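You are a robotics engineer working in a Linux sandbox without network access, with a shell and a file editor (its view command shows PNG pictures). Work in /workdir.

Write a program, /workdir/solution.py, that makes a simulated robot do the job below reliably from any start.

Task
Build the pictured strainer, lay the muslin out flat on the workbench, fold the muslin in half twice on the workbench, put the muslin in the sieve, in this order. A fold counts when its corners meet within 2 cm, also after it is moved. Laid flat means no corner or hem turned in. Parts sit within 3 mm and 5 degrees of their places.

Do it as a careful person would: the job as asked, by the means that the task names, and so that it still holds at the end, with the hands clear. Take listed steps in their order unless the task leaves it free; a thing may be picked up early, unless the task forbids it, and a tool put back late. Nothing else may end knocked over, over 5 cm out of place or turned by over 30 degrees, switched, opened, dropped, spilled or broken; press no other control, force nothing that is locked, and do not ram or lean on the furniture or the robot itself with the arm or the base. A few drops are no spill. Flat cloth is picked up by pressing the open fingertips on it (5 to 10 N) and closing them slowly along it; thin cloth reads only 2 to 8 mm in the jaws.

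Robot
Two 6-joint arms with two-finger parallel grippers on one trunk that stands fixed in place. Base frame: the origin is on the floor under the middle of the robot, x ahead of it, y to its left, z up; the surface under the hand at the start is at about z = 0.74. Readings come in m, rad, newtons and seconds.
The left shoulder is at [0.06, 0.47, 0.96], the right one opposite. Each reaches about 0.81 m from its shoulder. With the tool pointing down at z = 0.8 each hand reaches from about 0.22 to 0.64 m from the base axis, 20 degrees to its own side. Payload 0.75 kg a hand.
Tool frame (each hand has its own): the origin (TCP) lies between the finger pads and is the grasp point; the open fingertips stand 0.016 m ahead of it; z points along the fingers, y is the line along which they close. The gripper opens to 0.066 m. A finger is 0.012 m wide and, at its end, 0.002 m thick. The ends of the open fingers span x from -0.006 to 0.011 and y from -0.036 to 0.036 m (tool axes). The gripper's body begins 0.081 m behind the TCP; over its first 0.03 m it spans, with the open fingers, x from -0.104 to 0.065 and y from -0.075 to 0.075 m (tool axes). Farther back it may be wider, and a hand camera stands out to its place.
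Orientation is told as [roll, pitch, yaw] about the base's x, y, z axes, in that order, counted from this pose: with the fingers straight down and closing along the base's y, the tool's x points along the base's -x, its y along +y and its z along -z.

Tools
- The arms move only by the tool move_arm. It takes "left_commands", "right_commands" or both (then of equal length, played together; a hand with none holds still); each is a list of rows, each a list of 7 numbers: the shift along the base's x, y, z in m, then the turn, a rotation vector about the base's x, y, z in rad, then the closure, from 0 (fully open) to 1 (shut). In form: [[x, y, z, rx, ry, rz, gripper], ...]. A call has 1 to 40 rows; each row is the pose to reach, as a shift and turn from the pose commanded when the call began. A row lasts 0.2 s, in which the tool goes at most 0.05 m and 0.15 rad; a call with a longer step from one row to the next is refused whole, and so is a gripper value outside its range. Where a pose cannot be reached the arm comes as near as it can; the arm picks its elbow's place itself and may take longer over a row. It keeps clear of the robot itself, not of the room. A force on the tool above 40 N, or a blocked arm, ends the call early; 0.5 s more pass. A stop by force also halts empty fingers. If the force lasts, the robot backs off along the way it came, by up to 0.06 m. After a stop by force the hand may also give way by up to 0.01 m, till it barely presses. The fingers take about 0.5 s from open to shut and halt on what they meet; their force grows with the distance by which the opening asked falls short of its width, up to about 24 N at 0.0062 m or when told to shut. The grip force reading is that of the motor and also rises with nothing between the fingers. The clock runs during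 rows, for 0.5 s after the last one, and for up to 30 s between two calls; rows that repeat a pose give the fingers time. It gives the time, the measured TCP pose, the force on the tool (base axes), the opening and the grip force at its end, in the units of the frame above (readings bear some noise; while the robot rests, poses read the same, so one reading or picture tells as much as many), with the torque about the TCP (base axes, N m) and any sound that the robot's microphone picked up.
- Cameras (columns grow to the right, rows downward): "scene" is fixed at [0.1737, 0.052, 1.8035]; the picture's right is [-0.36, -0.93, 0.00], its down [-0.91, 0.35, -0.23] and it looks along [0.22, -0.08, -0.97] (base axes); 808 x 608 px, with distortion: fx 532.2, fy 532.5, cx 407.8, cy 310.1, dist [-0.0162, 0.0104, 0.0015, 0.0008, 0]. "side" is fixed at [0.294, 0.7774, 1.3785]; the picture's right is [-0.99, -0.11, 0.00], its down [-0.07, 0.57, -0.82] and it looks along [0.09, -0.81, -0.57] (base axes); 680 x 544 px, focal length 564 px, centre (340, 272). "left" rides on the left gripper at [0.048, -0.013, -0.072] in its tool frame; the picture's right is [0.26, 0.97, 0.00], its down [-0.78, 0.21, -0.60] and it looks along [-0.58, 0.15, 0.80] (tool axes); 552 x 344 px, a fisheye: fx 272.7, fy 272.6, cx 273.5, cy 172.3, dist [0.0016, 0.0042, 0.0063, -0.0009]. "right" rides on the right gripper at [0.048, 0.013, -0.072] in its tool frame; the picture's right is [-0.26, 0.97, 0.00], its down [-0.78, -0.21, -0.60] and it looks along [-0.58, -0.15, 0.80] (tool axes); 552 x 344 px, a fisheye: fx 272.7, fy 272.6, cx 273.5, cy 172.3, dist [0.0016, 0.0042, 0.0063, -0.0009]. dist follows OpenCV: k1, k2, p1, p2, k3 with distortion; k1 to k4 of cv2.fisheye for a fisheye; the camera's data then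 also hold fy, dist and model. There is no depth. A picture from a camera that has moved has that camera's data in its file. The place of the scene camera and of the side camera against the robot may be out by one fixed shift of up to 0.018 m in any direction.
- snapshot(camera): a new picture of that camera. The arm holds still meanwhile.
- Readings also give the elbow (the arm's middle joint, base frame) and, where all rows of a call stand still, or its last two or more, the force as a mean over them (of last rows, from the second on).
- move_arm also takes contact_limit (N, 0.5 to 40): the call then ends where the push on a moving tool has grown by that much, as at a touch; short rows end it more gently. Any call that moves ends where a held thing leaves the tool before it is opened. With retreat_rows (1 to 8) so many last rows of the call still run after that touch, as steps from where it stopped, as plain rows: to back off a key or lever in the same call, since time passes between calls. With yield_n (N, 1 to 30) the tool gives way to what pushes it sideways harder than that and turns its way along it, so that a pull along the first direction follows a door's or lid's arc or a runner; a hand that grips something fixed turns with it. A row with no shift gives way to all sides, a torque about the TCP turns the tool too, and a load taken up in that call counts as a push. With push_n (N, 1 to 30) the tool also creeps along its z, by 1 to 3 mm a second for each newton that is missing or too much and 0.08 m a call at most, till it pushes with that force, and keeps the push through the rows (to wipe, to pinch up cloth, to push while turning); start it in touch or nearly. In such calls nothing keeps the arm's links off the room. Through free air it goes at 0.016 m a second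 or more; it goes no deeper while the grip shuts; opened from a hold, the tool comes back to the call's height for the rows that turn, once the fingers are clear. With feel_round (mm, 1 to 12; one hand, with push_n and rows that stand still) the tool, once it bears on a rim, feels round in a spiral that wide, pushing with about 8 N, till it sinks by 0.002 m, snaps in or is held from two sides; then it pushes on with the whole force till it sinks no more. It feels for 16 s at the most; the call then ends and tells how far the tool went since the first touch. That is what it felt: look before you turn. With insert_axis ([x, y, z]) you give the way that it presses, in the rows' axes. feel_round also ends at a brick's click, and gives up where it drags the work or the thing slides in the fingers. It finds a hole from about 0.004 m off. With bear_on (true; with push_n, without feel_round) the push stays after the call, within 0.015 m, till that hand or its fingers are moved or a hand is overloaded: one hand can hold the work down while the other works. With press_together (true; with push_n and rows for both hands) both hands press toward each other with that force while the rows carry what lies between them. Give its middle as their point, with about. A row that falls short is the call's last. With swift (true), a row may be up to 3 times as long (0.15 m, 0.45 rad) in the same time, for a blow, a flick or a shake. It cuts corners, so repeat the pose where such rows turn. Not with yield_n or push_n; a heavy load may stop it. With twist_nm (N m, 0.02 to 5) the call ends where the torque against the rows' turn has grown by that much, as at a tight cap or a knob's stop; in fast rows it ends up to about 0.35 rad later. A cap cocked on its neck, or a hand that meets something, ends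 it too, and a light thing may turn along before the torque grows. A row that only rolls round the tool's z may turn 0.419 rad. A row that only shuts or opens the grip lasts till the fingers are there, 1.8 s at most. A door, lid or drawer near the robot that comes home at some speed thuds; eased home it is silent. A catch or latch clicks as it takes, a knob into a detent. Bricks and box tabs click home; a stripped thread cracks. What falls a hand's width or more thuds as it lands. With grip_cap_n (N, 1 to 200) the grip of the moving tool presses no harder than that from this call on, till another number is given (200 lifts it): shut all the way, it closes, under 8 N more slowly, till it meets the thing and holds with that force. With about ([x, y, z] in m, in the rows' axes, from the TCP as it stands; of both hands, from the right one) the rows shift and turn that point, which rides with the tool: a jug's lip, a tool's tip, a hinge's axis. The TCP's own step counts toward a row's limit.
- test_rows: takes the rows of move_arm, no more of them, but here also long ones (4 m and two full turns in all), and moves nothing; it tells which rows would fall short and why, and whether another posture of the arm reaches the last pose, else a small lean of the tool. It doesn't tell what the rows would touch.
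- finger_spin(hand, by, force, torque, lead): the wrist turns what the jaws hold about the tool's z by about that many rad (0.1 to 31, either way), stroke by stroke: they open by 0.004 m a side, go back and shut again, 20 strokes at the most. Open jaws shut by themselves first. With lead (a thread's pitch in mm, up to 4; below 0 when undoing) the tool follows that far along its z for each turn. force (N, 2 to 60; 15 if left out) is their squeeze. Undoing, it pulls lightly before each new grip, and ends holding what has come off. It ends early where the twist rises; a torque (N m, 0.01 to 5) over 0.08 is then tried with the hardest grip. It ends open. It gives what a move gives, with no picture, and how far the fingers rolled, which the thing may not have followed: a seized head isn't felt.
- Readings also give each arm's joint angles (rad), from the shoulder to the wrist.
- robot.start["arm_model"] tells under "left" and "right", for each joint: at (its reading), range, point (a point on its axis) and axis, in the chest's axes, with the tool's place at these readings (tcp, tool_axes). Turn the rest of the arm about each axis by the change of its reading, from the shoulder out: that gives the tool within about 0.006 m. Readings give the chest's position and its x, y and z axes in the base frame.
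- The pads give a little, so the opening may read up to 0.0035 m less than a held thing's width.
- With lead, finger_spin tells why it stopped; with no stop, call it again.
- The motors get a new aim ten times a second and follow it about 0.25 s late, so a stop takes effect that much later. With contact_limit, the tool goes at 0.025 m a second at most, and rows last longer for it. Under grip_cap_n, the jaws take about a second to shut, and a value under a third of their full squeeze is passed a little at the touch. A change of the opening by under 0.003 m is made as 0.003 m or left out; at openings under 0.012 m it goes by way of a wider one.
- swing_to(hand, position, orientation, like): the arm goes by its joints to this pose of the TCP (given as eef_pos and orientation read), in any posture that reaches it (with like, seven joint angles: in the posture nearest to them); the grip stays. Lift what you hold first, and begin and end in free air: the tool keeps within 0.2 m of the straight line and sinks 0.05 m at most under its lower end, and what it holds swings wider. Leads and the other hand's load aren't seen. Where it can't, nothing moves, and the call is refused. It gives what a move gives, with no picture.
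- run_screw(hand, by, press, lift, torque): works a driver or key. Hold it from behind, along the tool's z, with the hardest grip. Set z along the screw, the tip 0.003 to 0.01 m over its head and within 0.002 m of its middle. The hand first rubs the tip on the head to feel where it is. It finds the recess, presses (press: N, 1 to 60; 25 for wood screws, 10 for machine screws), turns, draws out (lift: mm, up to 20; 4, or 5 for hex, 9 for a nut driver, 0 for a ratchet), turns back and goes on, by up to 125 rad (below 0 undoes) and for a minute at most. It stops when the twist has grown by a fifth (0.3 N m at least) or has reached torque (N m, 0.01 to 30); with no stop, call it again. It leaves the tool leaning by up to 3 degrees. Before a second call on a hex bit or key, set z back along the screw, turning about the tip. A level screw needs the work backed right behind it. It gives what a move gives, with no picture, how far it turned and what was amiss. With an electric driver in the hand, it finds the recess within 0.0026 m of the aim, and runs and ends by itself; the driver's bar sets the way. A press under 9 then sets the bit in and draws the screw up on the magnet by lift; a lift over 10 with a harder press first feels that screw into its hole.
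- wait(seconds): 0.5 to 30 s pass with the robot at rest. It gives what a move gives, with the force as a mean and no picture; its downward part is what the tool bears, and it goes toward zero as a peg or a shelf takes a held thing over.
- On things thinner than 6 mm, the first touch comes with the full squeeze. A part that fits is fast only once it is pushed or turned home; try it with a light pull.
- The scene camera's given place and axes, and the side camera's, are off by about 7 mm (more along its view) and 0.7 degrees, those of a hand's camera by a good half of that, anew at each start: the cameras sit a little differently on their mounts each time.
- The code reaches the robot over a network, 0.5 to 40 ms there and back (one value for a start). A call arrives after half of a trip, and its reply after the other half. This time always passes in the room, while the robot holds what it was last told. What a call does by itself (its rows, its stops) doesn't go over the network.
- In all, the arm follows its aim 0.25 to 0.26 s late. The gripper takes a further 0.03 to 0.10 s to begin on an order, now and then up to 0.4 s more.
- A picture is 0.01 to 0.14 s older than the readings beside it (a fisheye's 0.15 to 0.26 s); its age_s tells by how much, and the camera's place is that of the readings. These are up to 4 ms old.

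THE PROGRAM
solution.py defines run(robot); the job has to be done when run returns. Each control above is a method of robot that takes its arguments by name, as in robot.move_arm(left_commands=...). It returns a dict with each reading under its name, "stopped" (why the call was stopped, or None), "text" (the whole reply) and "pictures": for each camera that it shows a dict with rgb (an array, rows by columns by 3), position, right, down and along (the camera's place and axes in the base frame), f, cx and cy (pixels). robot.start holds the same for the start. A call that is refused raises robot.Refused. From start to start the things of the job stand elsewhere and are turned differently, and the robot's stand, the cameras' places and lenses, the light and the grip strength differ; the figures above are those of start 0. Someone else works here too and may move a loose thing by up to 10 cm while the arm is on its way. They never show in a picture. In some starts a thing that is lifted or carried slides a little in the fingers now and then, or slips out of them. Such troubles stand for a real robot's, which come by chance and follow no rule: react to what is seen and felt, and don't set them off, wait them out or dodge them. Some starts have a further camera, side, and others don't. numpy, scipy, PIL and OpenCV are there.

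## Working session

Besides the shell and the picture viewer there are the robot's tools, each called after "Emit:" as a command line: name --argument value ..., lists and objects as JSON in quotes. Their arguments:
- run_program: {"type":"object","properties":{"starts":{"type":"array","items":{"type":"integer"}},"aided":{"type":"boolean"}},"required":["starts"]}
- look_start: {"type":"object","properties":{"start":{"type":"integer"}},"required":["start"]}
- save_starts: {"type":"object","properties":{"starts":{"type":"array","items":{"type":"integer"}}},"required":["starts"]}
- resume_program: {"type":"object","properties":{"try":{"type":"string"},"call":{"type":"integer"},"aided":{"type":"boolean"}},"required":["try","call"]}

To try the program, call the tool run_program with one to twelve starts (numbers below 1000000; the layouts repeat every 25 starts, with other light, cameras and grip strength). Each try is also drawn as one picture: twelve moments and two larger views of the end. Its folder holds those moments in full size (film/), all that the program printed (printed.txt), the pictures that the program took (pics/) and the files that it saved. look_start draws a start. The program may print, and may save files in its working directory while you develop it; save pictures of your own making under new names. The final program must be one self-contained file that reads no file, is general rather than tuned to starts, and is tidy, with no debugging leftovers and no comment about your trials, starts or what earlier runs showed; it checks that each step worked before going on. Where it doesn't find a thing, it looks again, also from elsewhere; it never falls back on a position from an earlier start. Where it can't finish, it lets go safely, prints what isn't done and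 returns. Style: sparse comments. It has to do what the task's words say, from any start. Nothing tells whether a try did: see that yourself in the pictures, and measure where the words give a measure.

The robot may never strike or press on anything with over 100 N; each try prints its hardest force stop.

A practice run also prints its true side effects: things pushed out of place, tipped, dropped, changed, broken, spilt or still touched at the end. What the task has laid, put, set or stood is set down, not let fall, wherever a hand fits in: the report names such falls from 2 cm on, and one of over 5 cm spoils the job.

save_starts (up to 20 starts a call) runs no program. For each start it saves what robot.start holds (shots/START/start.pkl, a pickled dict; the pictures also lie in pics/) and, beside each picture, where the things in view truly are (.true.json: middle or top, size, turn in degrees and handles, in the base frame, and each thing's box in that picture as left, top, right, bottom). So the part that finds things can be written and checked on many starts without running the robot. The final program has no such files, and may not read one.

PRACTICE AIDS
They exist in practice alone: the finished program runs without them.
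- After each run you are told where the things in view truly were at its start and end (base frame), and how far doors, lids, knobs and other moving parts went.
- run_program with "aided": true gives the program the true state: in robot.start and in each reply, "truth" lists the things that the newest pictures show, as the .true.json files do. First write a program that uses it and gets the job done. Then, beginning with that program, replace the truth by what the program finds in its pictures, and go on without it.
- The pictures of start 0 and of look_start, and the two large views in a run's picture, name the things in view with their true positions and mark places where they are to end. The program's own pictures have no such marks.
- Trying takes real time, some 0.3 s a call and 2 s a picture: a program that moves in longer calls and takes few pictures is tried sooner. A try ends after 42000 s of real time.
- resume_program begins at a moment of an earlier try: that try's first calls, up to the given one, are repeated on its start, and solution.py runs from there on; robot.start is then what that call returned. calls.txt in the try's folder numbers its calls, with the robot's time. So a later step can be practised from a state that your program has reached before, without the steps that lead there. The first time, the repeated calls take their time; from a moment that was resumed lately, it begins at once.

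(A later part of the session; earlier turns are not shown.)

```bash
cd /workdir && cat src/fold.py
```

```text
class Slip(Exception):
    pass


class Pinch:
    """Where the fingertips press, counted from the hem inward; how much lower the outer one stands; the force; whether the inner one stays."""

    def __init__(self, outer, inner, lower, force=7.0, pinning=True):
        self.inner, self.gap, self.rock, self.force, self.pinning = inner, inner - outer, -lower / (inner - outer), force, pinning


AT_HEM = [Pinch(-0.006, 0.024, 0.0006), Pinch(-0.007, 0.028, 0.0013), Pinch(-0.009, 0.038, 0.002)]
TOP_LAYER = [Pinch(0.007, 0.031, 0.0002), Pinch(0.007, 0.036, 0.0007), Pinch(0.008, 0.044, 0.0003)]
BOTH_LAYERS = [Pinch(-0.004, depth, 0.0025, 9.0, False) for depth in (0.021, 0.026)]
WIPE = Pinch(-0.002, 0.046, -0.0038, 4.0)


class Grip:
    """How a hand pinched the cloth: where, its lean, and its closing line's skew to the normal of the held edge."""

    def __init__(self, arm, T, p, e, normal):
        (yaw, tilt), bearing = yaw_and_tilt(T), arm.bearing(p)
        self.p, self.e, self.normal = p, e, normal
        self.skew = wrap(heading(e) - heading(normal))
        self.yaw, self.lean = bearing + wrap(yaw - bearing) - self.skew, tilt @ toward(yaw)

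    def face(self, normal):
        self.yaw, self.normal = self.yaw + wrap(heading(normal) - heading(self.normal)), normal

    def attitude(self, way=None):
        """Yaw and tilt that leave the cloth untwisted while it hangs, or while it runs from the fingers along a way."""
        if way is None:
            return self.yaw, self.lean * toward(self.yaw) + np.clip(self.skew, -1.2, 1.2) * turned(self.normal, np.pi / 2)
        skew = self.skew * np.sign(way @ self.normal)
        self.e = turned(way, np.clip(skew, -0.5, 0.5))
        return self.yaw + skew, self.lean * toward(self.yaw + skew)


class Bench:
    """The free part of the bench: finds the muslin on it, and pinches, leads, drags and smooths it."""
    NEAR, FAR, EDGE, END = -0.232, 0.17, -0.12, -0.55

    def __init__(self, job):
        self.job, self.rig = job, job.rig
        self.left, self.right = job.rig.arms
        self.bench = job.board @ inv(BOARD_FROM_STAND)
        self.ahead, self.leftward = self.bench[:2, 0], self.bench[:2, 1]
        self.plan = Plan(self.bench[:2, 3] + [-0.34, -0.66], self.bench[:2, 3] + [0.28, -0.02], 0.001)
        u, w = self.local(self.plan.grid()).transpose(2, 0, 1)
        self.zone = (u > self.NEAR) & (u < self.FAR) & (w < self.EDGE) & (w > self.END)
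        self.hands = Hands(self.rig, self.obstacles())
        self.home, self.grips = self.choose_home(), {}

    def world(self, uw):
        return apply(self.bench, at(uw, 0.0))[..., :2]

    def local(self, xy):
        return apply(inv(self.bench), at(xy, 0.0))[..., :2]

    def strainer(self):
        tall = SEAT - BOARD + SIEVE_TALL
        points = [square(SIEVE, z, STEP, n=16).points for z in (tall, tall - 0.024, tall - 0.048, 0.02)]
        points += [[[a * 0.1, b * 0.1, z] for a, b in CORNERS for z in np.arange(0.03, 0.11, 0.015)]]
        return apply(self.job.stand, np.vstack(points))

    def obstacles(self):
        around = [np.linspace([self.NEAR, self.END, 0.045], [self.FAR, self.END, 0.045], 30), np.linspace([-0.18, -0.06, 0.012], [-0.18, 0.18, 0.012], 16)]
        around += [np.linspace([self.FAR + 0.02 + 0.3 * z, self.END, z], [self.FAR + 0.02 + 0.3 * z, 0.1, z], 40) for z in (0.05, 0.12, 0.19, 0.26)]
        return np.vstack([self.strainer(), apply(self.bench, np.vstack(around))])

    def choose_home(self):
        """Where the muslin's near left corner is to lie, so that both hands get to their places and the scene camera sees all of it."""
        u, w = np.meshgrid(np.arange(self.NEAR + 0.016, -0.16, 0.004), np.arange(self.END + SIDE + 0.04, self.EDGE - 0.02, 0.004))
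        A = self.world(np.stack([u, w], -1).reshape(-1, 2))
        needs = (self.left, 0, 0.68), (self.left, SIDE * self.ahead, 0.775), (self.right, SIDE * self.ahead, 0.69)
        spare = np.min([reach - norm(A + d - arm.shoulder[:2]) for arm, d, reach in needs], 0)
        eye, top = self.rig.scene_pose[:3, 3], self.strainer()
        shadow = self.local(eye + (top - eye) * (BENCH - eye[2]) / (top - eye)[:, 2:])[:, 1].min()
        return A[np.argmax(np.minimum(spare, 0) - 0.1 * norm(A - self.world([-0.19, -0.18])) - np.maximum(0.25 - A[:, 0], 0)
                           - 0.3 * np.clip(w.ravel() + 0.015 - shadow, 0, 0.03))]

    def follow_strainer(self):
        sieve, seen = find_sieve(self.rig.look(None, 'strainer'), SEAT)
        print('strainer', round(seen, 2), mm(self.local(sieve[:2, 3])), round(np.degrees(flat(sieve)[2] - flat(self.bench)[2])))
        if seen > 0.4:
            self.job.stand = level(flat(sieve), BOARD)
            self.hands.obstacles = self.obstacles()

    def make_room(self):
        """Pushes the strainer a little back on its board, by the socket of its near right leg, if the left hand has to lean past it."""
        arm, stand = self.right, self.job.stand
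        way = unit(stand[:3, 0] + stand[:3, 1])
        length = min((0.048 - self.local(stand[:2, 3])[0]) / (way[:2] @ self.ahead), 0.1)
        if length > 0.015 and norm(self.home + 0.15 * self.ahead - self.left.shoulder[:2]) > 0.685:
            socket = apply(stand, [-SOCKET, -SOCKET, 0.02]) - 0.0135 * way
            path = [arm.hold(socket + d * way + z * UP, lean=lean) for d, z, lean in ((-0.06, 0.22, 0.3), (-0.04, 0.12, 0.97), (-0.02, 0.03, 0.97), (-0.012, 0, 0.97))]
            self.rig.go(arm, *path, grip=1 - 0.02 / GAPE)
            self.rig.go(arm, arm.hold(socket + length * way, lean=0.97), step=0.006, gain=0)
            self.rig.go(arm, *path[::-1], self.job.rest(arm))
            self.follow_strainer()
            self.home = self.choose_home()

    def silhouette(self, view, height):
        clear = creamy(view) * (1 - cover(view, self.strainer()))
        mask = largest((self.plan.draw(view, BENCH + height, clear) > 0.5) & self.zone)
        bare = self.plan.draw(view, BENCH + height, green(view))
        return Patch(self.plan, mask, np.maximum(bare, ~self.zone)) if mask is not None and mask.sum() > 2000 else None

    def see(self, tag='', height=0.003):
        """The muslin from the scene camera, or from the right hand's if something hides a part of it."""
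        patch = self.silhouette(self.rig.look(None, tag), height)
        if patch is None or np.sum(~patch.free) > 30:
            middle = self.home + SIDE / 2 * (self.ahead - self.leftward)
            self.rig.go(self.right, peer(self.right, at(middle - 0.1 * toward(self.right.bearing(middle)), BENCH + 0.47), at(middle, BENCH)), step=0.048, grip=0.0)
            patch = self.silhouette(self.rig.look(self.right, 'overview'), height) or patch
        if patch is None:
            raise Failure('the muslin is not on the free part of the bench')
        return patch

    def close_up(self, arm, xy, tag='above'):
        view, plan = self.rig.look(arm, tag), Plan(xy - 0.06, xy + 0.06, 0.0005)
        cloth, bare = (plan.draw(view, BENCH + 0.002, layer * (1 - fingers(view))) for layer in (creamy(view), green(view)))
        mask = largest(cloth > 0.5)
        return Patch(plan, mask, bare) if mask is not None and mask.sum() > 400 else None

    def wish(self, arm, xy, height, yaw=None, lean=0.25, **options):
        """Fingertips over a place, leaning a little away from the other hand."""
        yaw = arm.bearing(xy) if yaw is None else yaw
        return Wish(at(xy, BENCH + height), yaw, lean * np.cos(yaw - self.facing(arm, xy)) * toward(yaw), **options)

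    def facing(self, arm, xy):
        return heading(toward(arm.bearing(xy)) - 0.5 * arm.side * self.leftward)

    def visit(self, poses, height=0.07, **options):
        """Takes empty hands to poses, over the top of whatever is in the way."""
        routes = {}
        for arm, T in poses.items():
            a, b = arm.tip, tip_of(T)
            path = self.local(a + np.linspace(0, 1, 20)[:, None] * (b - a))
            z = BENCH + (0.22 if np.any((path[:, 1] > -0.15) & (path[:, 0] > -0.2)) else height) * (norm((b - a)[:2]) > 0.06)
            routes[arm] = [at(a, max(a[2], z)), at(b, max(b[2], z))], T
        return self.hands.travel(routes, 0.048, **options)

    def withdraw(self, *arms):
        spots = {self.left: self.world([-0.25, 0.11]), self.right: self.world([-0.15, -0.58])}
        poses = self.hands.stances({arm: self.wish(arm, spots[arm], 0.25) for arm in arms or self.rig.arms})
        self.visit(poses, 0.1, grip=0.2)
        for arm, T in poses.items():
            if not arm.synced:
                self.rig.swing(arm, T)

    def aim(self, T, corner, depth):
        """T shifted to where the inner finger is to press near a corner, and the closing line into the cloth."""
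        e = T[:2, 1] * np.sign(T[:2, 1] @ corner.inward + 1e-9)
        return shifted(T, at(corner.p + depth * unit(corner.inward + e) - tip_of(T)[:2], 0.0)), at(e, 0.0)

    def grasps(self, corners, how):
        def work(T, corner):
            T, e = self.aim(T, corner, depth)
            return [shifted(rocked(T, e, how.rock), -d * e) for d in (how.gap / 2, 0 if how.pinning else how.gap)]

        wishes, depth = {}, how.inner
        for arm, c in corners.items():
            turn = np.clip(c.slant, -0.7, 0.7)
            p, facing = c.p + 0.7 * depth * turned(c.inward, turn / 2), self.facing(arm, c.p)
            yaw = facing + wrap(heading(c.inward) + turn - np.pi / 2 - facing, np.pi)
            wishes[arm] = self.wish(arm, p, 0, yaw, 0.0, level=True, turns=(-1.05 - turn, 1.05 - turn), flip=True, work=lambda T, c=c: work(T, c))
        return {arm: self.aim(T, corners[arm], depth) for arm, T in self.hands.stances(wishes, True).items()}

    def can_pinch(self, corners, how=AT_HEM[0]):
        try:
            return bool(self.grasps(corners, how))
        except Failure:
            return False

    def stroke(self, grasps, how, gaps, lift):
        """Presses the fingertips down while they shut or open through these gaps, one of them staying where it is."""
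        gaps = np.r_[[gaps[0]] * 2, gaps, [gaps[-1]] * 3]
        poses = {arm: [shifted(rocked(T, e, how.rock), (g / 2 if how.pinning else how.gap - g / 2) * (how.rock * UP - e)) for g in gaps] for arm, (T, e) in grasps.items()}
        self.rig.move({arm: [shifted(way[0], z * UP) for z in (0.02, 0.005)] for arm, way in poses.items()}, 0.02, grip=1 - gaps[0] / GAPE)
        push = np.r_[0, 0.5, np.ones(len(gaps) - 3), 0.3][:, None] * -how.force * UP
        self.rig.play(poses, {arm: 1 - gaps / GAPE for arm in poses}, {arm: push for arm in poses}, dogged=True)
        self.rig.move({arm: [shifted(way[-1], lift * UP)] for arm, way in poses.items()}, 0.014, dogged=True, gain=0)

    def pinch(self, corners, how, box):
        """Finds each corner again from close by and pinches it; gives the corners as found."""
        grasps, found = self.grasps(corners, how), {}
        self.visit({arm: shifted(T, 0.03 * UP - 0.02 * at(T[:2, 2], 0.0) - 0.7 * how.inner * e) for arm, (T, e) in grasps.items()}, grip=0.2)
        for arm, corner in corners.items():
            near = self.close_up(arm, corner.p + 0.02 * corner.inward)
            found[arm] = near.confirm(corner) if near else corner
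            T, e = grasps[arm] = self.aim(grasps[arm][0], found[arm], how.inner)
            offset = near.align(box, 0.012)[0] - box[0] if near and box is not None else 0
            self.grips[arm] = Grip(arm, T, tip_of(T)[:2] - offset, e[:2], turned(corner.inward, corner.slant))
        self.stroke(grasps, how, np.linspace(how.gap, 0, 7), 0.016)
        dev_pinch(self, grasps, how)
        return found

    def holds(self, arm):
        return arm.grip == 1 and arm.width > 0.00115

    def take(self, corners, ways, box=None):
        for how in ways:
            if self.can_pinch(corners, how):
                corners = {arm: c for arm, c in self.pinch(corners, how, box).items() if not self.holds(arm)}
                if not corners:
                    return
                self.release(*corners)
        raise Slip

    def release(self, *arms):
        """Opens the hands away from the cloth, so that its tips fall outward."""
        track = [(0.004, 0), (0.008, 0), (0.008, 0), (0.012, 0.01), (0.015, 0.04)]
        outward = {arm: at(unit(arm.pose[:2, 1]), 0.0) * -np.sign(arm.pose[:2, 1] @ self.grips[arm].e) for arm in arms}
        self.rig.play({arm: [shifted(arm.pose, d * outward[arm] + z * UP) for d, z in track] for arm in arms},
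                      {arm: [1 - 0.024 / GAPE] * len(track) for arm in arms}, gain=0, dogged=True)

    def smooth(self, corners):
        """Pins the cloth near each corner with one finger and wipes the corner outward with the other."""
        grasps = self.grasps(corners, WIPE)
        self.visit({arm: shifted(T, 0.04 * UP) for arm, (T, e) in grasps.items()}, grip=0.6)
        self.stroke(grasps, WIPE, np.linspace(0.012, WIPE.gap, 9), 0.04)

    def drag(self, a, b, gap=0.013):
        """Presses the right hand's fingertips on the cloth and slides it over the bench."""
        arm = self.right
        A, B = (self.hands.stances({arm: self.wish(arm, p, 0.001)})[arm] for p in (a, b))
        if gap > 0.02:
            A = self.hands.stances({arm: self.wish(arm, a, 0.001, heading(self.ahead) + 0.3, 0.0, level=True, turns=(-0.3, 1.2), work=lambda T: [T, shifted(T, at(b - a, 0.0))])})[arm]
            B = shifted(A, at(b - a, 0.0))
            print('  pull', np.round(yaw_and_tilt(A)[0], 2), np.round(yaw_and_tilt(A)[1], 2))
        self.visit({arm: shifted(A, 0.04 * UP)}, grip=1 - gap / GAPE)
        self.rig.go(arm, shifted(A, 0.002 * UP), step=0.015)
        path = self.hands.route({arm: (at(np.linspace(a, b, int(norm(b - a) / 0.014) + 2)[1:-1], BENCH + 0.001), B)})[arm]
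        push = [-2 * UP, -4 * UP] + [-4 * UP + 2 * at(unit(b - a), 0.0)] * len(path) + [-4 * UP, -UP]
        self.rig.play({arm: [A, A, *path, B, B]}, forces={arm: push}, dogged=True)
        self.rig.go(arm, shifted(B, 0.04 * UP), step=0.015, dogged=True, gain=0)
        print('  drag', mm(self.local(b) - self.local(a)))

    def lead(self, tracks, way=None, step=0.035, **options):
        """Leads hands that hold cloth through places over the bench; at the end the cloth hangs, or runs along a way."""
        ends = self.hands.stances({arm: Wish(track[-1] + BENCH * UP, *self.grips[arm].attitude(way)) for arm, track in tracks.items()})
        self.hands.travel({arm: ([p + BENCH * UP for p in track[:-1]], ends[arm]) for arm, track in tracks.items()}, step, **options)
        if not all(map(self.holds, tracks)):
            raise Slip

    def draw(self, starts, along, track, way=None, step=0.03):
        """Leads hands from their starts through steps along a direction and up."""
        self.lead({arm: [p + at(d * along, h) for d, h in track] for arm, p in starts.items()}, way, step)

    def hoist(self, places):
        """Lifts the held cloth to hang from some places, and lets it come to rest."""
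< truncated lines 255-281 >
...oth from both hands and draws it out over the bench toward the robot."""
        first, length = self.home + 0.02 * self.ahead - 0.012 * self.leftward, SIDE - 0.018
        ends = {self.left: at(first, 0.0), self.right: at(first - span * self.leftward, 0.0)}
        far = max([length] + [d for d in length + np.arange(0, 0.07, 0.005) if norm(first + d * self.ahead - self.left.shoulder[:2]) < 0.8
                              and self.local(first)[0] + d < self.FAR - 0.03])
        self.hoist({arm: p + at(far * self.ahead, length + 0.025) for arm, p in ends.items()})
        self.draw(ends, self.ahead, [(far - 0.01, length), (0.025, 0.024), (0, 0.012)], self.ahead)

    def drape(self, places):
        """Hangs the cloth from these places, at which it just touches the bench, and lays its lower half down away from the robot."""
        if DEV['edge']:
            out = self.NEAR - 0.024 - self.local(self.home)[0]
            self.hoist({arm: p + at(out * self.ahead, 0.025) for arm, p in places.items()})
            track = [(out, -0.06), (0.05, -0.075), (0.11, -0.09), (SIDE / 2 + 0.022, -0.095), (SIDE / 2 + 0.004, 0.01 - SIDE / 2)]
            return self.draw(places, self.ahead, track, None, 0.025)
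        self.hoist({arm: p + 0.025 * UP for arm, p in places.items()})
        self.draw(places, self.ahead, [(0, 0.004), (0.014, -0.006), (0.037, -0.022), (SIDE / 2 + 0.004, 0.004 - SIDE / 2)], None, 0.025)

    def drape_places(self, box, k):
        along, normal = unit(box[k] - box[0]), unit(box[-k] - box[0])
        return {arm: at(self.home - (grip.p - box[0]) @ along * self.leftward, (box[-k] - grip.p) @ normal) for arm, grip in self.grips.items()}

    def lay_away(self, places):
        """Lays the upper half of the draped cloth on, away from the robot, where only the right hand reaches."""
        self.rig.jaws({self.left: 0.03})
        end = places[self.right]
        self.draw({self.right: at(end, 0.0)}, self.ahead, [(end[2], 0.024), (end[2] + 0.015, 0.012)], -self.ahead)

    def spread(self, heap):
        corners = heap.corners()
        first = max(corners, key=lambda c: c.p @ (0.5 * self.leftward - 0.85 * self.ahead) + 0.012 * c.turn)
        seconds = sorted(corners, key=lambda c: c.p @ self.leftward - 0.004 * c.turn)
        for second in seconds[:1 if norm(first.p - self.home) > 0.035 else 3]:
            if self.can_pinch(self.pair(first, second, 1)):
                self.take_edge(self.pair(first, second, 1))
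                return self.lay(SIDE - 0.026)
        self.drag(first.p + 0.022 * first.inward, self.home + 0.015 * (self.ahead - self.leftward))

    def bring_home(self, patch, box):
        """Slides the whole cloth so that its near left corner lies at home and none of it over the bench's edge."""
        shift = self.home - box[0]
        shift += max(self.NEAR + 0.015 - self.local(box + shift)[:, 0].min(), 0) * self.ahead
        front = patch.tip(patch.middle, -unit(shift))
        grasp = front.p + 0.04 * unit(patch.middle - front.p)
        self.drag(grasp, grasp + shift)

    def relay(self, patch, box, flaws):
        """Lays the cloth out anew from its better edge; away from the robot if that frees a bad near left corner."""
        tips = patch.tips(box)
        for k in sorted((1, 3), key=lambda k: max(flaws[k], 0.012) + 0.001 * k):
            corners = self.pair(tips[0], tips[k], 2 - k)
            if self.local(np.array([c.p for c in corners.values()]))[:, 0].min() > self.NEAR + 0.004 and self.can_pinch(corners):
                self.take_edge(corners)
                print('  ' + 'AAB'[k - 1], 'away' * int(flaws[0] > 0.02))
                if flaws[0] <= 0.02:
                    return self.lay(min(norm(self.left.tip - self.right.tip) + 0.03, SIDE - 0.026))
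                places = self.drape_places(box, k)
                self.drape(places)
                return self.lay_away(places)
        self.bring_home(patch, box)

    def flatten(self):
        smoothed = False
        for attempt in range(DEV['tries']):
            patch = self.see('state')
            box = patch.square(self.leftward - self.ahead)
            flaws = patch.flaws(box)
            dev_state(self, patch, box, flaws)
            ideal = [Corner(p, c.inward) for p, c in zip(box, patch.tips(box))]
            curls = [{self.right if k else self.left: ideal[k]} for k in range(4) if 0.007 < flaws[k] < 0.03 and not smoothed and (k == 0 or flaws.max() < 0.03)]
            curls = [curl for curl in curls if patch.area > 0.6 * SIDE ** 2 and self.can_pinch(curl, WIPE)]
            if not curls and flaws.max() < 0.014 + 0.0005 * attempt and patch.area > 0.9 * SIDE ** 2:
                return patch, box
            smoothed = bool(curls)
            try:
                for curl in curls:
                    self.smooth(curl)
                    self.withdraw(*curl)
                    print('  smooth', *[a.name[0] for a in curl])
                if patch.area < 0.6 * SIDE ** 2:
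                    self.spread(self.see('heap', 0.01))
                elif not curls:
                    self.relay(patch, box, flaws)
            except Slip:
                print('  SLIP')
            self.put_down()
        raise Failure('the muslin does not lie flat')

    def land(self, box, spots, along, height, track=((0.04, 0.036), (0.012, 0.01), (0, 0))):
        """Sets the held edge down on the lower layer; spots are its places on that layer's box, which the hands' cameras follow."""
        shifts = {arm: np.zeros(2) for arm in spots}
        for d, h in track:
            self.draw({arm: at(p + shifts[arm], height) for arm, p in spots.items()}, along, [(d, h)], along, 0.01 + 0.4 * d)
            for arm, p in spots.items():
                near = self.close_up(arm, p + shifts[arm], 'land')
                if near:
                    shifts[arm] = near.align(box + shifts[arm], 0.015)[0] - box[0]
            print('  land', *[mm(s @ self.bench[:2, :2]) for s in shifts.values()])

    def first_fold(self, patch, box):
        """Lifts the near edge, lays the lower half of the cloth down and the upper half back on it."""
        self.take_edge(self.pair(*patch.tips(box)[:2], 1), box, TOP_LAYER if DEV['on'] else AT_HEM)
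        places, width, length = self.drape_places(box, 1), norm(box[1] - box[0]), norm(box[3] - box[0])
        for _ in range(2):
            self.drape(places)
            hem = self.home + np.array([[0, 0], [width, 0], [width, 0.1], [0, 0.1]]) @ [-self.leftward, self.ahead]
            patch = self.silhouette(self.rig.look(None, 'half'), 0.003)
            hem = patch.align(hem, 0.04, 0.04, (3, 0, 1)) if patch else hem
            flaws = patch.flaws(hem + [[0], [0], [0.1], [0.1]] * unit(hem[3] - hem[0]), 0.07)[:2] if patch else np.zeros(2)
            dev_half(self, hem, flaws)
            if flaws.max() < 0.012 and _:
                break
            DEV['edge'] = not DEV['edge']
        axes = unit(hem[[1, 3]] - hem[0])
        spots = {arm: hem[0] + [(self.home - p[:2]) @ self.leftward, length - p[2] - 0.004] @ axes for arm, p in places.items()}
        self.land(hem, spots, axes[1], 0.012)
        self.release(self.left, self.right)
        dev_tips(self, 'raw1')
        ends = {arm: Corner(arm.tip[:2] + 0.015 * self.grips[arm].e - spots[arm] + hem[k], unit(axes[1] + arm.side * axes[0])) for k, arm in enumerate(self.rig.arms)}
        ends = {arm: c for arm, c in ends.items() if self.can_pinch({arm: c}, WIPE)}
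        if ends and self.can_pinch(ends, WIPE):
            self.smooth(ends)
            print('  smooth', *[a.name[0] for a in ends])
        return hem

    def inspect(self, corners):
        grasps = self.grasps(corners, AT_HEM[0])
        for height, back in ((0.04, 0.0), (0.08, 0.0)):
            self.visit({arm: shifted(T, height * UP - 0.8 * height * at(T[:2, 2], 0.0) - back * at(T[:2, 0], 0.0) - 0.012 * e) for arm, (T, e) in grasps.items()}, grip=0.0)
            for arm in corners:
                self.rig.look(arm, 'inspect')

    def unfold(self):
        patch = self.see('strip', 0.005)
        self.take_edge(self.pair(*patch.tips(patch.quad(self.leftward - self.ahead))[:2], 1), None, TOP_LAYER)
        self.lay(SIDE - 0.026)

    def second_fold(self, patch):
        """Lays the right end of the strip over on its left end."""
        arm, box = self.right, patch.quad(self.leftward - self.ahead)
        along, across, length = unit(box[1] - box[0]), unit(box[3] - box[0]), norm(box[1] - box[0])
        normal = turned(unit(box[2] - box[1]), np.pi / 2)
        self.take_stack(arm, patch.tip(box[1] + DEV['aside'] * unit(box[2] - box[1]), normal), box)
        p = self.grips[arm].p
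        inset = (box[1] - p) @ along
        spot = (inset - 0.004) * along + cross(along, p - box[1]) * across
        p, box = arm.tip[:2] + 0.018 * along, box + 0.014 * along
        self.draw({arm: at(p, 0.0)}, -along, DEV['track'], along, 0.015)
        dev_hang(self)
        seen = self.silhouette(self.rig.look(None, 'half'), 0.003)
        stub = box[[0, 0, 3, 3]] + [[0], [0.1], [0.1], [0]] * along
        stub = seen.align(stub, 0.025, 0.04, (2, 3, 0)) if seen else stub
        print('  stub', mm(self.local(stub[0]) - self.local(box[0])))
        self.land(stub, {arm: stub[0] + spot}, along, 0.02, ((0.04, 0.01), (0.012, 0.004), (0, 0)))
        self.release(arm)

    def take_stack(self, arm, corner, box=None):
        """Pinches all layers at an edge: lifts it a little, and tries again if any cloth stays on the bench."""
        for attempt in range(5):
            self.take({arm: corner}, BOTH_LAYERS, box)
            p, e, start = arm.tip[:2], corner.inward, arm.pose
            self.rig.go(arm, shifted(start, at(0.018 * e, 0.02)), step=0.012)
            view, hem = self.rig.look(arm, 'lifted'), turned(e, np.pi / 2)
            probes = p + np.mgrid[0:0.01:6j, 0:0.012:7j].T @ [e, hem * np.sign(hem @ start[:2, 0])]
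            left = sample(creamy(view), view.project(at(probes, BENCH + 0.002))).mean()
            print('  lifted', arm.name[0], round(norm(yaw_and_tilt(start)[1]), 2), 'left', round(left, 2), mm(true_corners(self)[:, 2] - BENCH))
            if left < 0.3:
                return
            self.rig.go(arm, shifted(start, at(0.012 * e, -0.002)), step=0.012)
            self.release(arm)
            corner = self.close_up(arm, p).tip(p, e)
        raise Slip

    def jut(self, patch):
        """Slides the packet until its loose corners jut over the bench's edge; gives its box."""
        box = patch.quad(self.leftward - self.ahead)
        goal = self.world([self.NEAR - DEV['jut'], self.local(self.home)[1]])
        for _ in range(4):
            shift = goal - box[0]
            if abs(shift @ self.ahead) < 0.005 and abs(shift @ self.leftward) < 0.02:
                return box
            grasp = box[0] + 0.048 * unit(box[3] - box[0]) + 0.06 * unit(box[1] - box[0])
            self.drag(grasp, grasp + shift, 0.05)
            self.withdraw(self.right)
            patch, box = self.silhouette(self.rig.look(None, 'jut'), 0.006), box + shift
            for reach in (0.025, 0.01):
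                box = patch.align(box, reach, 0.1, (1, 2, 3))
            dev_tips(self, 'jutted')
            print('  seen', mm(self.local(box[0]) - self.local(self.home)), mm(self.local(box[:2])[:, 0] - self.NEAR))
        raise Slip

    def scoop_stance(self, p):
        """The left hand's pose with its fingers slanting along the bench's edge, so that the lower one can dip beside it."""
        arm, best = self.left, []
        finger = np.array([[x * (0.006 + 0.12 * back), 0.3 * back, TIP - back] for x in (-1, 1) for back in np.arange(0, 0.045, 0.004)]
                          + [[x * 0.018, 0.026, TIP - 0.05] for x in (-1, 1)])
        for yaw, slant, roll in np.mgrid[-0.4:0.41:0.1, 0.5:0.91:0.1, 0:0.51:0.05].reshape(3, -1).T:
            R = rotz(heading(self.ahead) + yaw) @ spin(1, roll) @ rot([-slant, 0, 0]) @ DOWN
            T = frame(R, at(p, BENCH - 0.003) - TIP * R[:, 2])
            dipped = apply(shifted(T, -0.017 * UP), finger)
            room = min(np.maximum(self.NEAR - 0.002 - self.local(dipped)[:, 0], dipped[:, 2] - BENCH).min(),
                       *(clearance(shifted(T, d), self.hands.obstacles) + 0.003 for d in (0, at(0.035 * self.leftward, 0.0) - 0.03 * R[:, 1])))
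            best.append((1.5 * roll - 0.5 * yaw - 2 * slant + 200 * max(0.006 - room, 0) + 9 * (not arm.reaches(shifted(T, -0.012 * UP - 0.025 * R[:, 1]))), T, room, (yaw, slant, roll)))
        best = min(best, key=lambda option: option[0])
        print('  stance', np.round(best[3], 1), mm(best[2]), round(best[0], 1))
        return best[1]

    def scoop(self, box):
        """Takes all four corners by their faces, with one finger passing under them."""
        arm, gap = self.left, 0.06
        along = unit(box[3] - box[0])
        hem = box[0] + along * (self.NEAR - 0.02 - self.local(box[0])[0]) / (along @ self.ahead)
        T = self.scoop_stance(hem - DEV['bite'] * self.leftward)

        def pose(out, up, opening=gap):
            return shifted(T, at(out * self.leftward, up) - opening / 2 * T[:3, 1])

        self.visit({arm: pose(0.035, 0.03)}, grip=1 - gap / GAPE)
        self.rig.look(arm, 'low')
        self.rig.go(arm, pose(0.035, -0.017), pose(0.008, -0.017), step=0.012)
        self.rig.look(arm, 'low')
        side(self.rig, 'low')
        track = [(0.003, -0.012, gap), (0, -0.005, gap)] + [(0, 0, g) for g in np.r_[np.linspace(gap, 0, 8), 0, 0]]
        self.rig.play({arm: [pose(*row) for row in track]}, {arm: [1 - row[2] / GAPE for row in track]}, gain=0, dogged=True)
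        self.rig.look(arm, 'pinched')
        inward = unit(box[2] - box[0])
        self.grips[arm] = Grip(arm, T, tip_of(T)[:2], -unit(T[:2, 1]), inward)
        self.rig.go(arm, shifted(T, at(0.025 * inward, 0.05)), step=0.015)
        self.rig.look(arm, 'lifted')
        print('  scoop', round(arm.width * 1000, 1))
        dev_tips(self, 'raised')

    def carry(self):
        """Lifts the packet by its loose corners and lays it in the sieve."""
        arm, length, mesh = self.left, SIDE / np.sqrt(2) - 0.024, SEAT + MESH - BENCH
        way = unit(self.ahead - self.leftward)
        way = max(unit(np.array(CORNERS) @ self.job.stand[:2, :2].T), key=lambda d: d @ way)
        self.draw({arm: at(arm.tip, 0.0)}, way, [(0.04, 0.12), (0.05, length), (0.03, mesh + length + 0.06)], None, 0.025)
        dev_tips(self, 'up')
        self.grips[arm].face(way)
        end = {arm: at(self.job.stand[:2, 3] - (length / 2 - 0.018) * way - 0.006 * turned(way, np.pi / 2), mesh)}
        self.draw(end, way, [(length + 0.02, length + 0.06), (length + 0.02, length + 0.02)])
        side(self.rig, 'hang')
        self.draw(end, way, [(length + 0.015, length), (length - 0.015, length - 0.012), (0.35 * length, 0.5 * length), (0, 0.012)], way, 0.02)
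        self.rig.look(arm, 'laid')
        dev_tips(self, 'down')
        self.release(arm)
```

```bash
cd /workdir && cat src/cloth.py src/exp22.py && for s in 2 10; do grep -E "hang|half|FOLD|pinch" runs/046_start$s/log.txt | sed -n 1,12p | cut -c1-220; done
```

```text
SIDE = 0.272


def cross(a, b):
    return a[..., 0] * b[..., 1] - a[..., 1] * b[..., 0]


def turned(v, a):
    return v @ spin(2, a)[:2, :2].T


def creamy(view):
    """How much each pixel looks like the muslin rather than the bench, the wood or the robot."""
    a, b, light = tints(view).transpose(2, 0, 1)
    return ramp(a, 0.04, 0.18) * ramp(a - 0.5 * b, 0.44, 0.36) * ramp(light - 3 * b, -1.1, -0.7)


def green(view):
    return ramp(tints(view)[..., 0], 0.13, 0.07)


def largest(mask):
    labels, n = ndimage.label(cv2.morphologyEx(mask.astype(np.uint8), cv2.MORPH_OPEN, np.ones((3, 3), np.uint8)))
    return ndimage.binary_fill_holes(labels == 1 + np.argmax(np.bincount(labels.ravel())[1:])) if n else None


class Corner:
    """A point of a silhouette, the direction into the cloth, the outline's turn there, and the slant at which to pinch it."""

    def __init__(self, p, inward, turn=np.pi / 2, slant=0.0):
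        self.p, self.inward, self.turn, self.slant = p, inward, turn, slant

    def slanted(self, slant):
        return Corner(self.p, self.inward, self.turn, slant)


class Patch:
    """The muslin's silhouette, as an anticlockwise line of points a millimetre apart; free marks those beside bare bench."""

    def __init__(self, plan, mask, bare):
        self.plan, self.mask, self.bare, self.area = plan, np.float32(mask), np.float32(bare * ~mask), mask.sum() * plan.step ** 2
        self.middle = plan.world(np.argwhere(mask).mean(0)[::-1])
        rim = max(cv2.findContours(mask.astype(np.uint8), cv2.RETR_EXTERNAL, cv2.CHAIN_APPROX_NONE)[0], key=len)[:, 0]
        rim = ndimage.gaussian_filter1d(plan.world(rim), 1.5, axis=0, mode='wrap')
        rim = rim if cross(rim, np.roll(rim, -1, 0)).sum() > 0 else rim[::-1]
        rim = np.vstack([rim, rim[:1]])
        run = np.r_[0, np.cumsum(norm(np.diff(rim, axis=0)))]
        self.rim = np.stack([np.interp(np.arange(0, run[-1], 0.001), run, rim[:, k]) for k in (0, 1)], -1)
        self.along = unit(np.roll(self.rim, -4, 0) - np.roll(self.rim, 4, 0))
        outside = self.rim + 0.005 * self.along[:, ::-1] * [1, -1]
        self.free = sample(self.bare, plan.cell(outside)[None], cv2.BORDER_CONSTANT)[0] > 0.5

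    def corners(self, n=15, least=0.5):
        back, ahead = np.roll(self.rim, n, 0) - self.rim, np.roll(self.rim, -n, 0) - self.rim
        turn = np.arctan2(cross(-back, ahead), np.sum(-back * ahead, -1))
        peaks = np.flatnonzero((turn == ndimage.maximum_filter1d(turn, 2 * n - 5, mode='wrap')) & (turn > least))
        return [Corner(self.rim[i], unit(unit(back[i]) + unit(ahead[i])), turn[i]) for i in peaks]

    def edge(self, a, b, reach, trim=0.15):
        """The points of the outline that run along the middle of a line."""
        way = unit(b - a)
        share = (self.rim - a) @ way / norm(b - a)
        return self.rim[self.free & (np.abs(share - 0.5) < 0.5 - trim) & (np.abs(cross(way, self.rim - a)) < reach) & (self.along @ way > 0.8)]

    def quad(self, first):
        """Where the four sides would meet if they ran on straight, anticlockwise from the corner that lies furthest one way."""
        box = cv2.boxPoints(cv2.minAreaRect(np.float32(self.rim * 1000))).astype(float) / 1000
        box = box if cross(box[1] - box[0], box[2] - box[1]) > 0 else box[::-1]
        box, lines = np.roll(box, -np.argmax(box @ first), 0), []
        for a, b in zip(box, np.roll(box, -1, 0)):
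            points = self.edge(a, b, 0.05)
            fit = cv2.fitLine(np.float32((points if len(points) > 30 else np.array([a, b])) * 1000), cv2.DIST_L1, 0, 0.01, 0.01).ravel()
            lines.append((fit[2:].astype(float) / 1000, fit[:2].astype(float)))
        return np.array([p + d * cross(q - p, e) / cross(d, e) for (p, d), (q, e) in zip(lines, lines[-1:] + lines[:-1])])

    def square(self, first):
        """The square that the cloth would fill if it lay flat, anticlockwise from the corner that lies furthest one way."""
        rim, out = self.rim[::3], self.along[::3, ::-1] * [1, -1]

        def place(axis):
            s = rim @ axis
            ends = s.min() + SIDE / 2, s.max() - SIDE / 2
            middles = np.arange(min(ends) - 0.02, max(ends) + 0.02, 0.002)
            beyond = np.abs(s - middles[:, None]) - SIDE / 2
            score = np.sum((np.abs(out @ axis) > 0.97) * np.exp(-(beyond / 0.004) ** 2) - (beyond > 0.007), 1)
            return score.max(), middles[np.argmax(score)] * axis

        angles = np.radians(np.arange(180))
        scores, middles = zip(*map(place, toward(angles).T))
        k = np.argmax(np.add(scores[:90], scores[90:]))
        middle, axes = middles[k] + middles[k + 90], SIDE / 2 * toward(angles[[k, k + 90]]).T

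        def shape(x):
            return np.array([[1 + x[3], x[5] + x[2]], [x[5] - x[2], 1 + x[4]]]) @ axes

        def beyond(x):
            return (np.abs((rim - middle - x[:2]) @ inv(shape(x))).max(1) - 1) * SIDE / 2

        x, _ = solve(beyond, np.zeros(6), [0.01, 0.01, 0.05, 0.01, 0.01, 0.006], np.full(len(rim), 8e3), 0.005)
        box = middle + x[:2] + np.array([[1, 1], [-1, 1], [-1, -1], [1, -1]]) @ shape(x)
        return np.roll(box, -np.argmax(box @ first), 0)

    def align(self, box, reach, turn=1e-4, sides=(0, 1, 2, 3)):
        """A box moved so that some of its sides lie on the outline."""
        rows, misses, middle = [np.zeros(3)], [0.0], box.mean(0)
        for k in sides:
            points, normal = self.edge(box[k], box[k - 3], reach, 0.07), turned(unit(box[k - 3] - box[k]), np.pi / 2)
            rows += [[*normal, cross(p - middle, normal)] for p in points]
            misses += list((points - box[k]) @ normal)
        x, rows = np.zeros(3), np.array(rows)
        for scale in (reach, 0.005):
            x, _ = solve(lambda x: rows @ x - misses, x, [reach / 2, reach / 2, turn], np.full(len(rows), 2e4), scale)
        return middle + x[:2] + turned(box - middle, x[2])

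    def flaws(self, box, reach=SIDE / 2):
        """For each corner of a box, the side of a square as large as what the cloth lacks or has too much near it."""
        cells = np.stack(np.meshgrid(*[np.arange(-0.02, reach, 0.001)] * 2), -1)
        depth, out = cells.min(-1), []
        for k, p in enumerate(box):
            sides = box[[k - 1, k - 3]] - p
            filled, bare = (sample(layer, self.plan.cell(p + cells @ unit(sides))) for layer in (self.mask, self.bare))
            wrong = bare * (depth > 0.003 + 0.02 * cells.max(-1)) + filled * (depth < -0.005)
            out.append(0.001 * np.sqrt(np.sum(wrong * np.all(cells < norm(sides) / 2, -1))))
        return np.array(out)

    def tip(self, p, inward):
        """The outermost point of the outline along a line through p."""
        return Corner(self.rim[np.argmin((self.rim - p) @ inward + 0.7 * np.abs(cross(inward, self.rim - p)))], inward)

    def tips(self, quad):
        return [self.tip(p, unit(unit(quad[k - 1] - p) + unit(quad[k - 3] - p))) for k, p in enumerate(quad)]

    def confirm(self, corner):
        """A corner from another picture, as this one has it if it shows it well."""
        seen = self.tip(corner.p, corner.inward)
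        around = np.argmin(norm(self.rim - seen.p)) + np.arange(-5, 6)
        close = norm(seen.p - corner.p) < (0.012 if corner.turn == np.pi / 2 else 0.006)
        return Corner(seen.p, corner.inward, corner.turn, corner.slant) if close and self.free[around % len(self.free)].mean() > 0.7 else corner

def run(robot):
    job=Job(robot);rig=job.rig
    job.calibrate();save_state(job)
    b=Builder(job)
    try: b.legs();b.sieve()
    except Failure as e:
        print('FAIL',e);return
    save_state(job,'built.pkl');print('built',round(rig.clock))
    f=Folder(job);print('home',mm(f.local(f.home)))
    try:
        f.make_room();f.withdraw()
        for k in range(5):
            try:
                DEV['edge']=1;flat_=f.flatten()
                DEV['on']=(k+start_no())%2;DEV['edge']=(k+start_no())//2%2
                hem=f.first_fold(*flat_);axes=unit(hem[[1,3]]-hem[0])
                ends={arm:Corner(hem[i],unit(axes[1]+arm.side*axes[0]),slant=arm.side*np.pi/4) for i,arm in enumerate(rig.arms)}
                if f.can_pinch(ends): f.inspect(ends)
                f.withdraw();dev_tips(f,'fold1')
                if k<2 and rig.clock<750:
                    f.unfold();f.put_down();continue
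                f.second_fold(f.see('strip',0.005));f.withdraw();dev_tips(f,'fold2')
                f.scoop(f.jut(f.see('packet',0.006)));f.carry();f.withdraw();dev_tips(f,'end');trace_build('  end', dev_sieve(None, rig.look()), [dev_leg(None, None, c)[1:] for c in CORNERS])
                return
            except Slip:
                print('SLIP');f.put_down()
                if rig.clock>850: return
    except Exception as e:
        import traceback;print('FAIL',repr(e),[(x.name,x.lineno) for x in traceback.extract_tb(e.__traceback__)])
   STOP 237.6 stroke<pinch<take<take_edge< in row 7 (left hand): the force on the tool 
  pinch H0 l1.9 t21 s-5 r1.6 t14 s5 # 88
  hang [223 200]
  pinch H0 l1.6 t16 s-5 r1.6 t12 s5 # 95
  hang [237 264]
  half 1 [9 3] seen [  41   34    9 -234] off [ 9 -6  3 -4] # 97
  hang [239 264]
  half 0 [21  0] seen [   7   23  -14 -246] off [-14 -11  14   0] # 99
FOLD1 338 L [30 10] R [-6 11] z [ 1 17 12  1] # 111
   STOP 348.0 stroke<pinch<take<take_edge< in row 2 (left hand): the held thing left th
  pinch T0 l0.0 t26 s-5 r0.0 t13 s5 # 116
  pinch T1 l1.9 t20 s-5 r1.6 t19 s5 # 120
  pinch H0 l2.2 t7 s-5 r1.9 t10 s5 # 98
  hang [218 251]
  pinch H0 l1.9 t11 s-5 r1.6 t7 s5 # 107
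  hang [241 249]
  half 1 [1 0] seen [  24   -1   29 -275] off [ 4 -6 -4 -1] # 109
  hang [240 250]
  half 0 [1 0] seen [   5   -2   16 -276] off [ 4 -7 -7  3] # 111
FOLD1 384 L [0 0] R [9 6] z [1 6 2 2] # 123
   STOP 396.5 stroke<pinch<take<take_edge< in row 2 (right hand): the held thing left t
  pinch T0 l1.8 t14 s-5 r0.0 t17 s5 # 129
  pinch T1 r1.8 t5 s5 # 131
  hang [232 252]
```

```bash
cd /workdir && sed -n 253,283p src/fold.py; cat tags.py; cat raw.py; grep -n "def dev_state" -A16 src/dev.py
```

```text
    def hoist(self, places):
        """Lifts the held cloth to hang from some places, and lets it come to rest."""
        self.lead({arm: [at(arm.tip, max(arm.tip[2] - BENCH, 0.03)), at(0.6 * arm.tip + 0.4 * p, 0.7 * p[2]), p] for arm, p in places.items()}, rest=4)
        dev_hang(self)

    def put_down(self):
        """Lays whatever still hangs from the hands on the bench, and lets go."""
        arms = [arm for arm in self.rig.arms if self.holds(arm)]
        spots = {self.left: self.home + 0.02 * (self.ahead - self.leftward), self.right: self.home + 0.02 * self.ahead - 0.22 * self.leftward}
        if any(arm.tip[2] > BENCH + 0.045 for arm in arms):
            ends = self.hands.stances({arm: self.wish(arm, spots[arm], 0.015) for arm in arms})
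            self.hands.travel({arm: ([], T) for arm, T in ends.items()}, 0.03)
        if arms:
            self.release(*arms)
        self.withdraw()


class Folder(Bench):
    def pair(self, first, second, hand):
        """Corners for the left and the right hand; hand is 1 if the cloth lies to the left of the edge between them."""
        return {self.left: first.slanted(hand * np.pi / 4), self.right: second.slanted(-hand * np.pi / 4)}

    def take_edge(self, corners, box=None, ways=AT_HEM):
        self.take(corners, ways, box)
        for grip in self.grips.values():
            grip.face(np.sign(corners[self.left].slant) * self.ahead)

    def lay(self, span):
        """Hangs the cloth from both hands and draws it out over the bench toward the robot."""
        first, length = self.home + 0.02 * self.ahead - 0.012 * self.leftward, SIDE - 0.018
        ends = {self.left: at(first, 0.0), self.right: at(first - span * self.leftward, 0.0)}
import sys,glob
from devlib import *
# tags.py cols scale run tag,tag [zoom]
cols=int(sys.argv[1]);sc=float(sys.argv[2]);tags=sys.argv[4].split(',');ims=[];lab=[];zoom=len(sys.argv)>5
for run in sys.argv[3].split(','):
  for k in range(1,len(glob.glob(f'/workdir/runs/{run}/snap*.pkl'))+1):
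    cam,tag,_,_=pickle.load(open(f'/workdir/runs/{run}/snap{k:03d}.pkl','rb'))
    if not any(t in cam+':'+tag for t in tags): continue
    v=vw(run,k);im=v.rgb[...,::-1].copy();m=muslin(v.truth)
    if v.cam in('left','right'):
        im=im[::-1,::-1].copy()
        if zoom: im=cv2.resize(im[150:322,138:414],(552,344),interpolation=cv2.INTER_CUBIC)
    elif m:
        u=v.project(np.array(m['centre']));w,h=(368,230) if v.cam=='side' else (184,115) if zoom else (276,172)
        x,y=int(np.clip(u[0]-w/2,0,v.w-w)),int(np.clip(u[1]-h/2,0,v.h-h));im=cv2.resize(im[y:y+h,x:x+w],(552,344),interpolation=cv2.INTER_CUBIC)
    else: im=cv2.resize(im,(552,344))
    ims.append(im);lab.append(f'{run[9:]} {k} {v.cam} {v.tag}')
sheet(ims,cols,'/workdir/v/a.png',sc,lab)
import sys
from devlib import *
# raw.py cols scale run k k k ... [run k ...]
cols=int(sys.argv[1]);sc=float(sys.argv[2]);ims=[];lab=[]
for a in sys.argv[3:]:
    if '_' in a: run=a;continue
    v=vw(run,int(a));im=v.rgb[...,::-1].copy();m=muslin(v.truth)
    if v.cam in('left','right'): im=im[::-1,::-1].copy()
    elif m:
        u=v.project(np.array(m['centre']));x,y=int(np.clip(u[0]-138,0,v.w-276)),int(np.clip(u[1]-86,0,v.h-172))
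        if v.cam=='side': x,y=int(np.clip(u[0]-184,0,v.w-368)),int(np.clip(u[1]-115,0,v.h-230));im=cv2.resize(im[y:y+230,x:x+368],(552,344),interpolation=cv2.INTER_CUBIC)
        else: im=cv2.resize(im[y:y+172,x:x+276],(552,344),interpolation=cv2.INTER_CUBIC)
    else: im=cv2.resize(im,(552,344))
    ims.append(im);lab.append(f'{run[4:]} {a} {v.cam} {v.tag}')
sheet(ims,cols,'/workdir/v/a.png',sc,lab)
100:def dev_state(f,patch,box,flaws):
101-    if patch.area<.5*SIDE**2: return print('state',round(f.rig.clock),mus()[1],'#',len(LOG))
102-    c=ordered(f,box);d=norm(c[:,:2]-box-.004*unit(box.mean(0)-box))
103-    print('state',round(f.rig.clock),mus()[1],*[f'{mm(x)}/{mm(y)}z{mm(p[2]-BENCH)}' for x,y,p in zip(flaws,d,c)],'at',mm(f.local(box[0])-f.local(f.home)),'#',len(LOG))
104-def dev_half(f,hem,flaws):
105-    c=true_corners(f);low=c[np.argsort(c[:,2])[:2]];low=low[np.argsort(-low[:,1])];o=f.local(f.home)
106-    print('  half',int(DEV['edge']),mm(flaws),'seen',mm(f.local(hem[:2])-o).ravel(),'off',mm(f.local(low[:,:2])-f.local(hem[:2])).ravel(),'#',len(LOG))
107-    DEV['low']=[int(np.argmin(norm(c-p))) for p in low]
108-def dev_tips(f,tag):
109-    f.rig.look(None,tag);c=true_corners(f);a,b=DEV.get('low',(0,1));d=(b-a)%4;c=c[[a,(a-d)%4,(b+d)%4,b]];loc=f.local(c[:,:2])
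110-    if tag.endswith('1'): print(tag.upper(),round(f.rig.clock),'L',mm(loc[1]-loc[0]),'R',mm(loc[2]-loc[3]),'z',mm(c[:,2]-BENCH),'#',len(LOG))
111-    else: print(tag.upper(),round(f.rig.clock),mm(loc[0]-f.local(f.home if tag!='end' else f.job.stand[:2,3])),*mm(loc[1:]-loc[0]),'z',mm(c[:,2]-BENCH),'gap',mm(norm(loc[:,None]-loc).max()),mm(norm(c[:,None]-c).max()),'#',len(LOG))
112-def trace_build(*a):
113-    with open('build.txt','a') as f: f.write(' '.join(str(x) for x in a)+'\n')
114-DEV_ASIDE=[0,0,0,0]
115-def resumed(robot,run='031'):
116-    old=pickle.load(open(f'/workdir/shots/{start_no()%25}/start.pkl','rb'))
```

```bash
cd /workdir && python3 raw.py 4 0.7 046_start9 82 89 96 105 046_start10 134 143 152 161 046_start2 122 129 136 215 046_start0 83 90 96 106 046_start1 101 108 114 136
```

```text
(no output)
```

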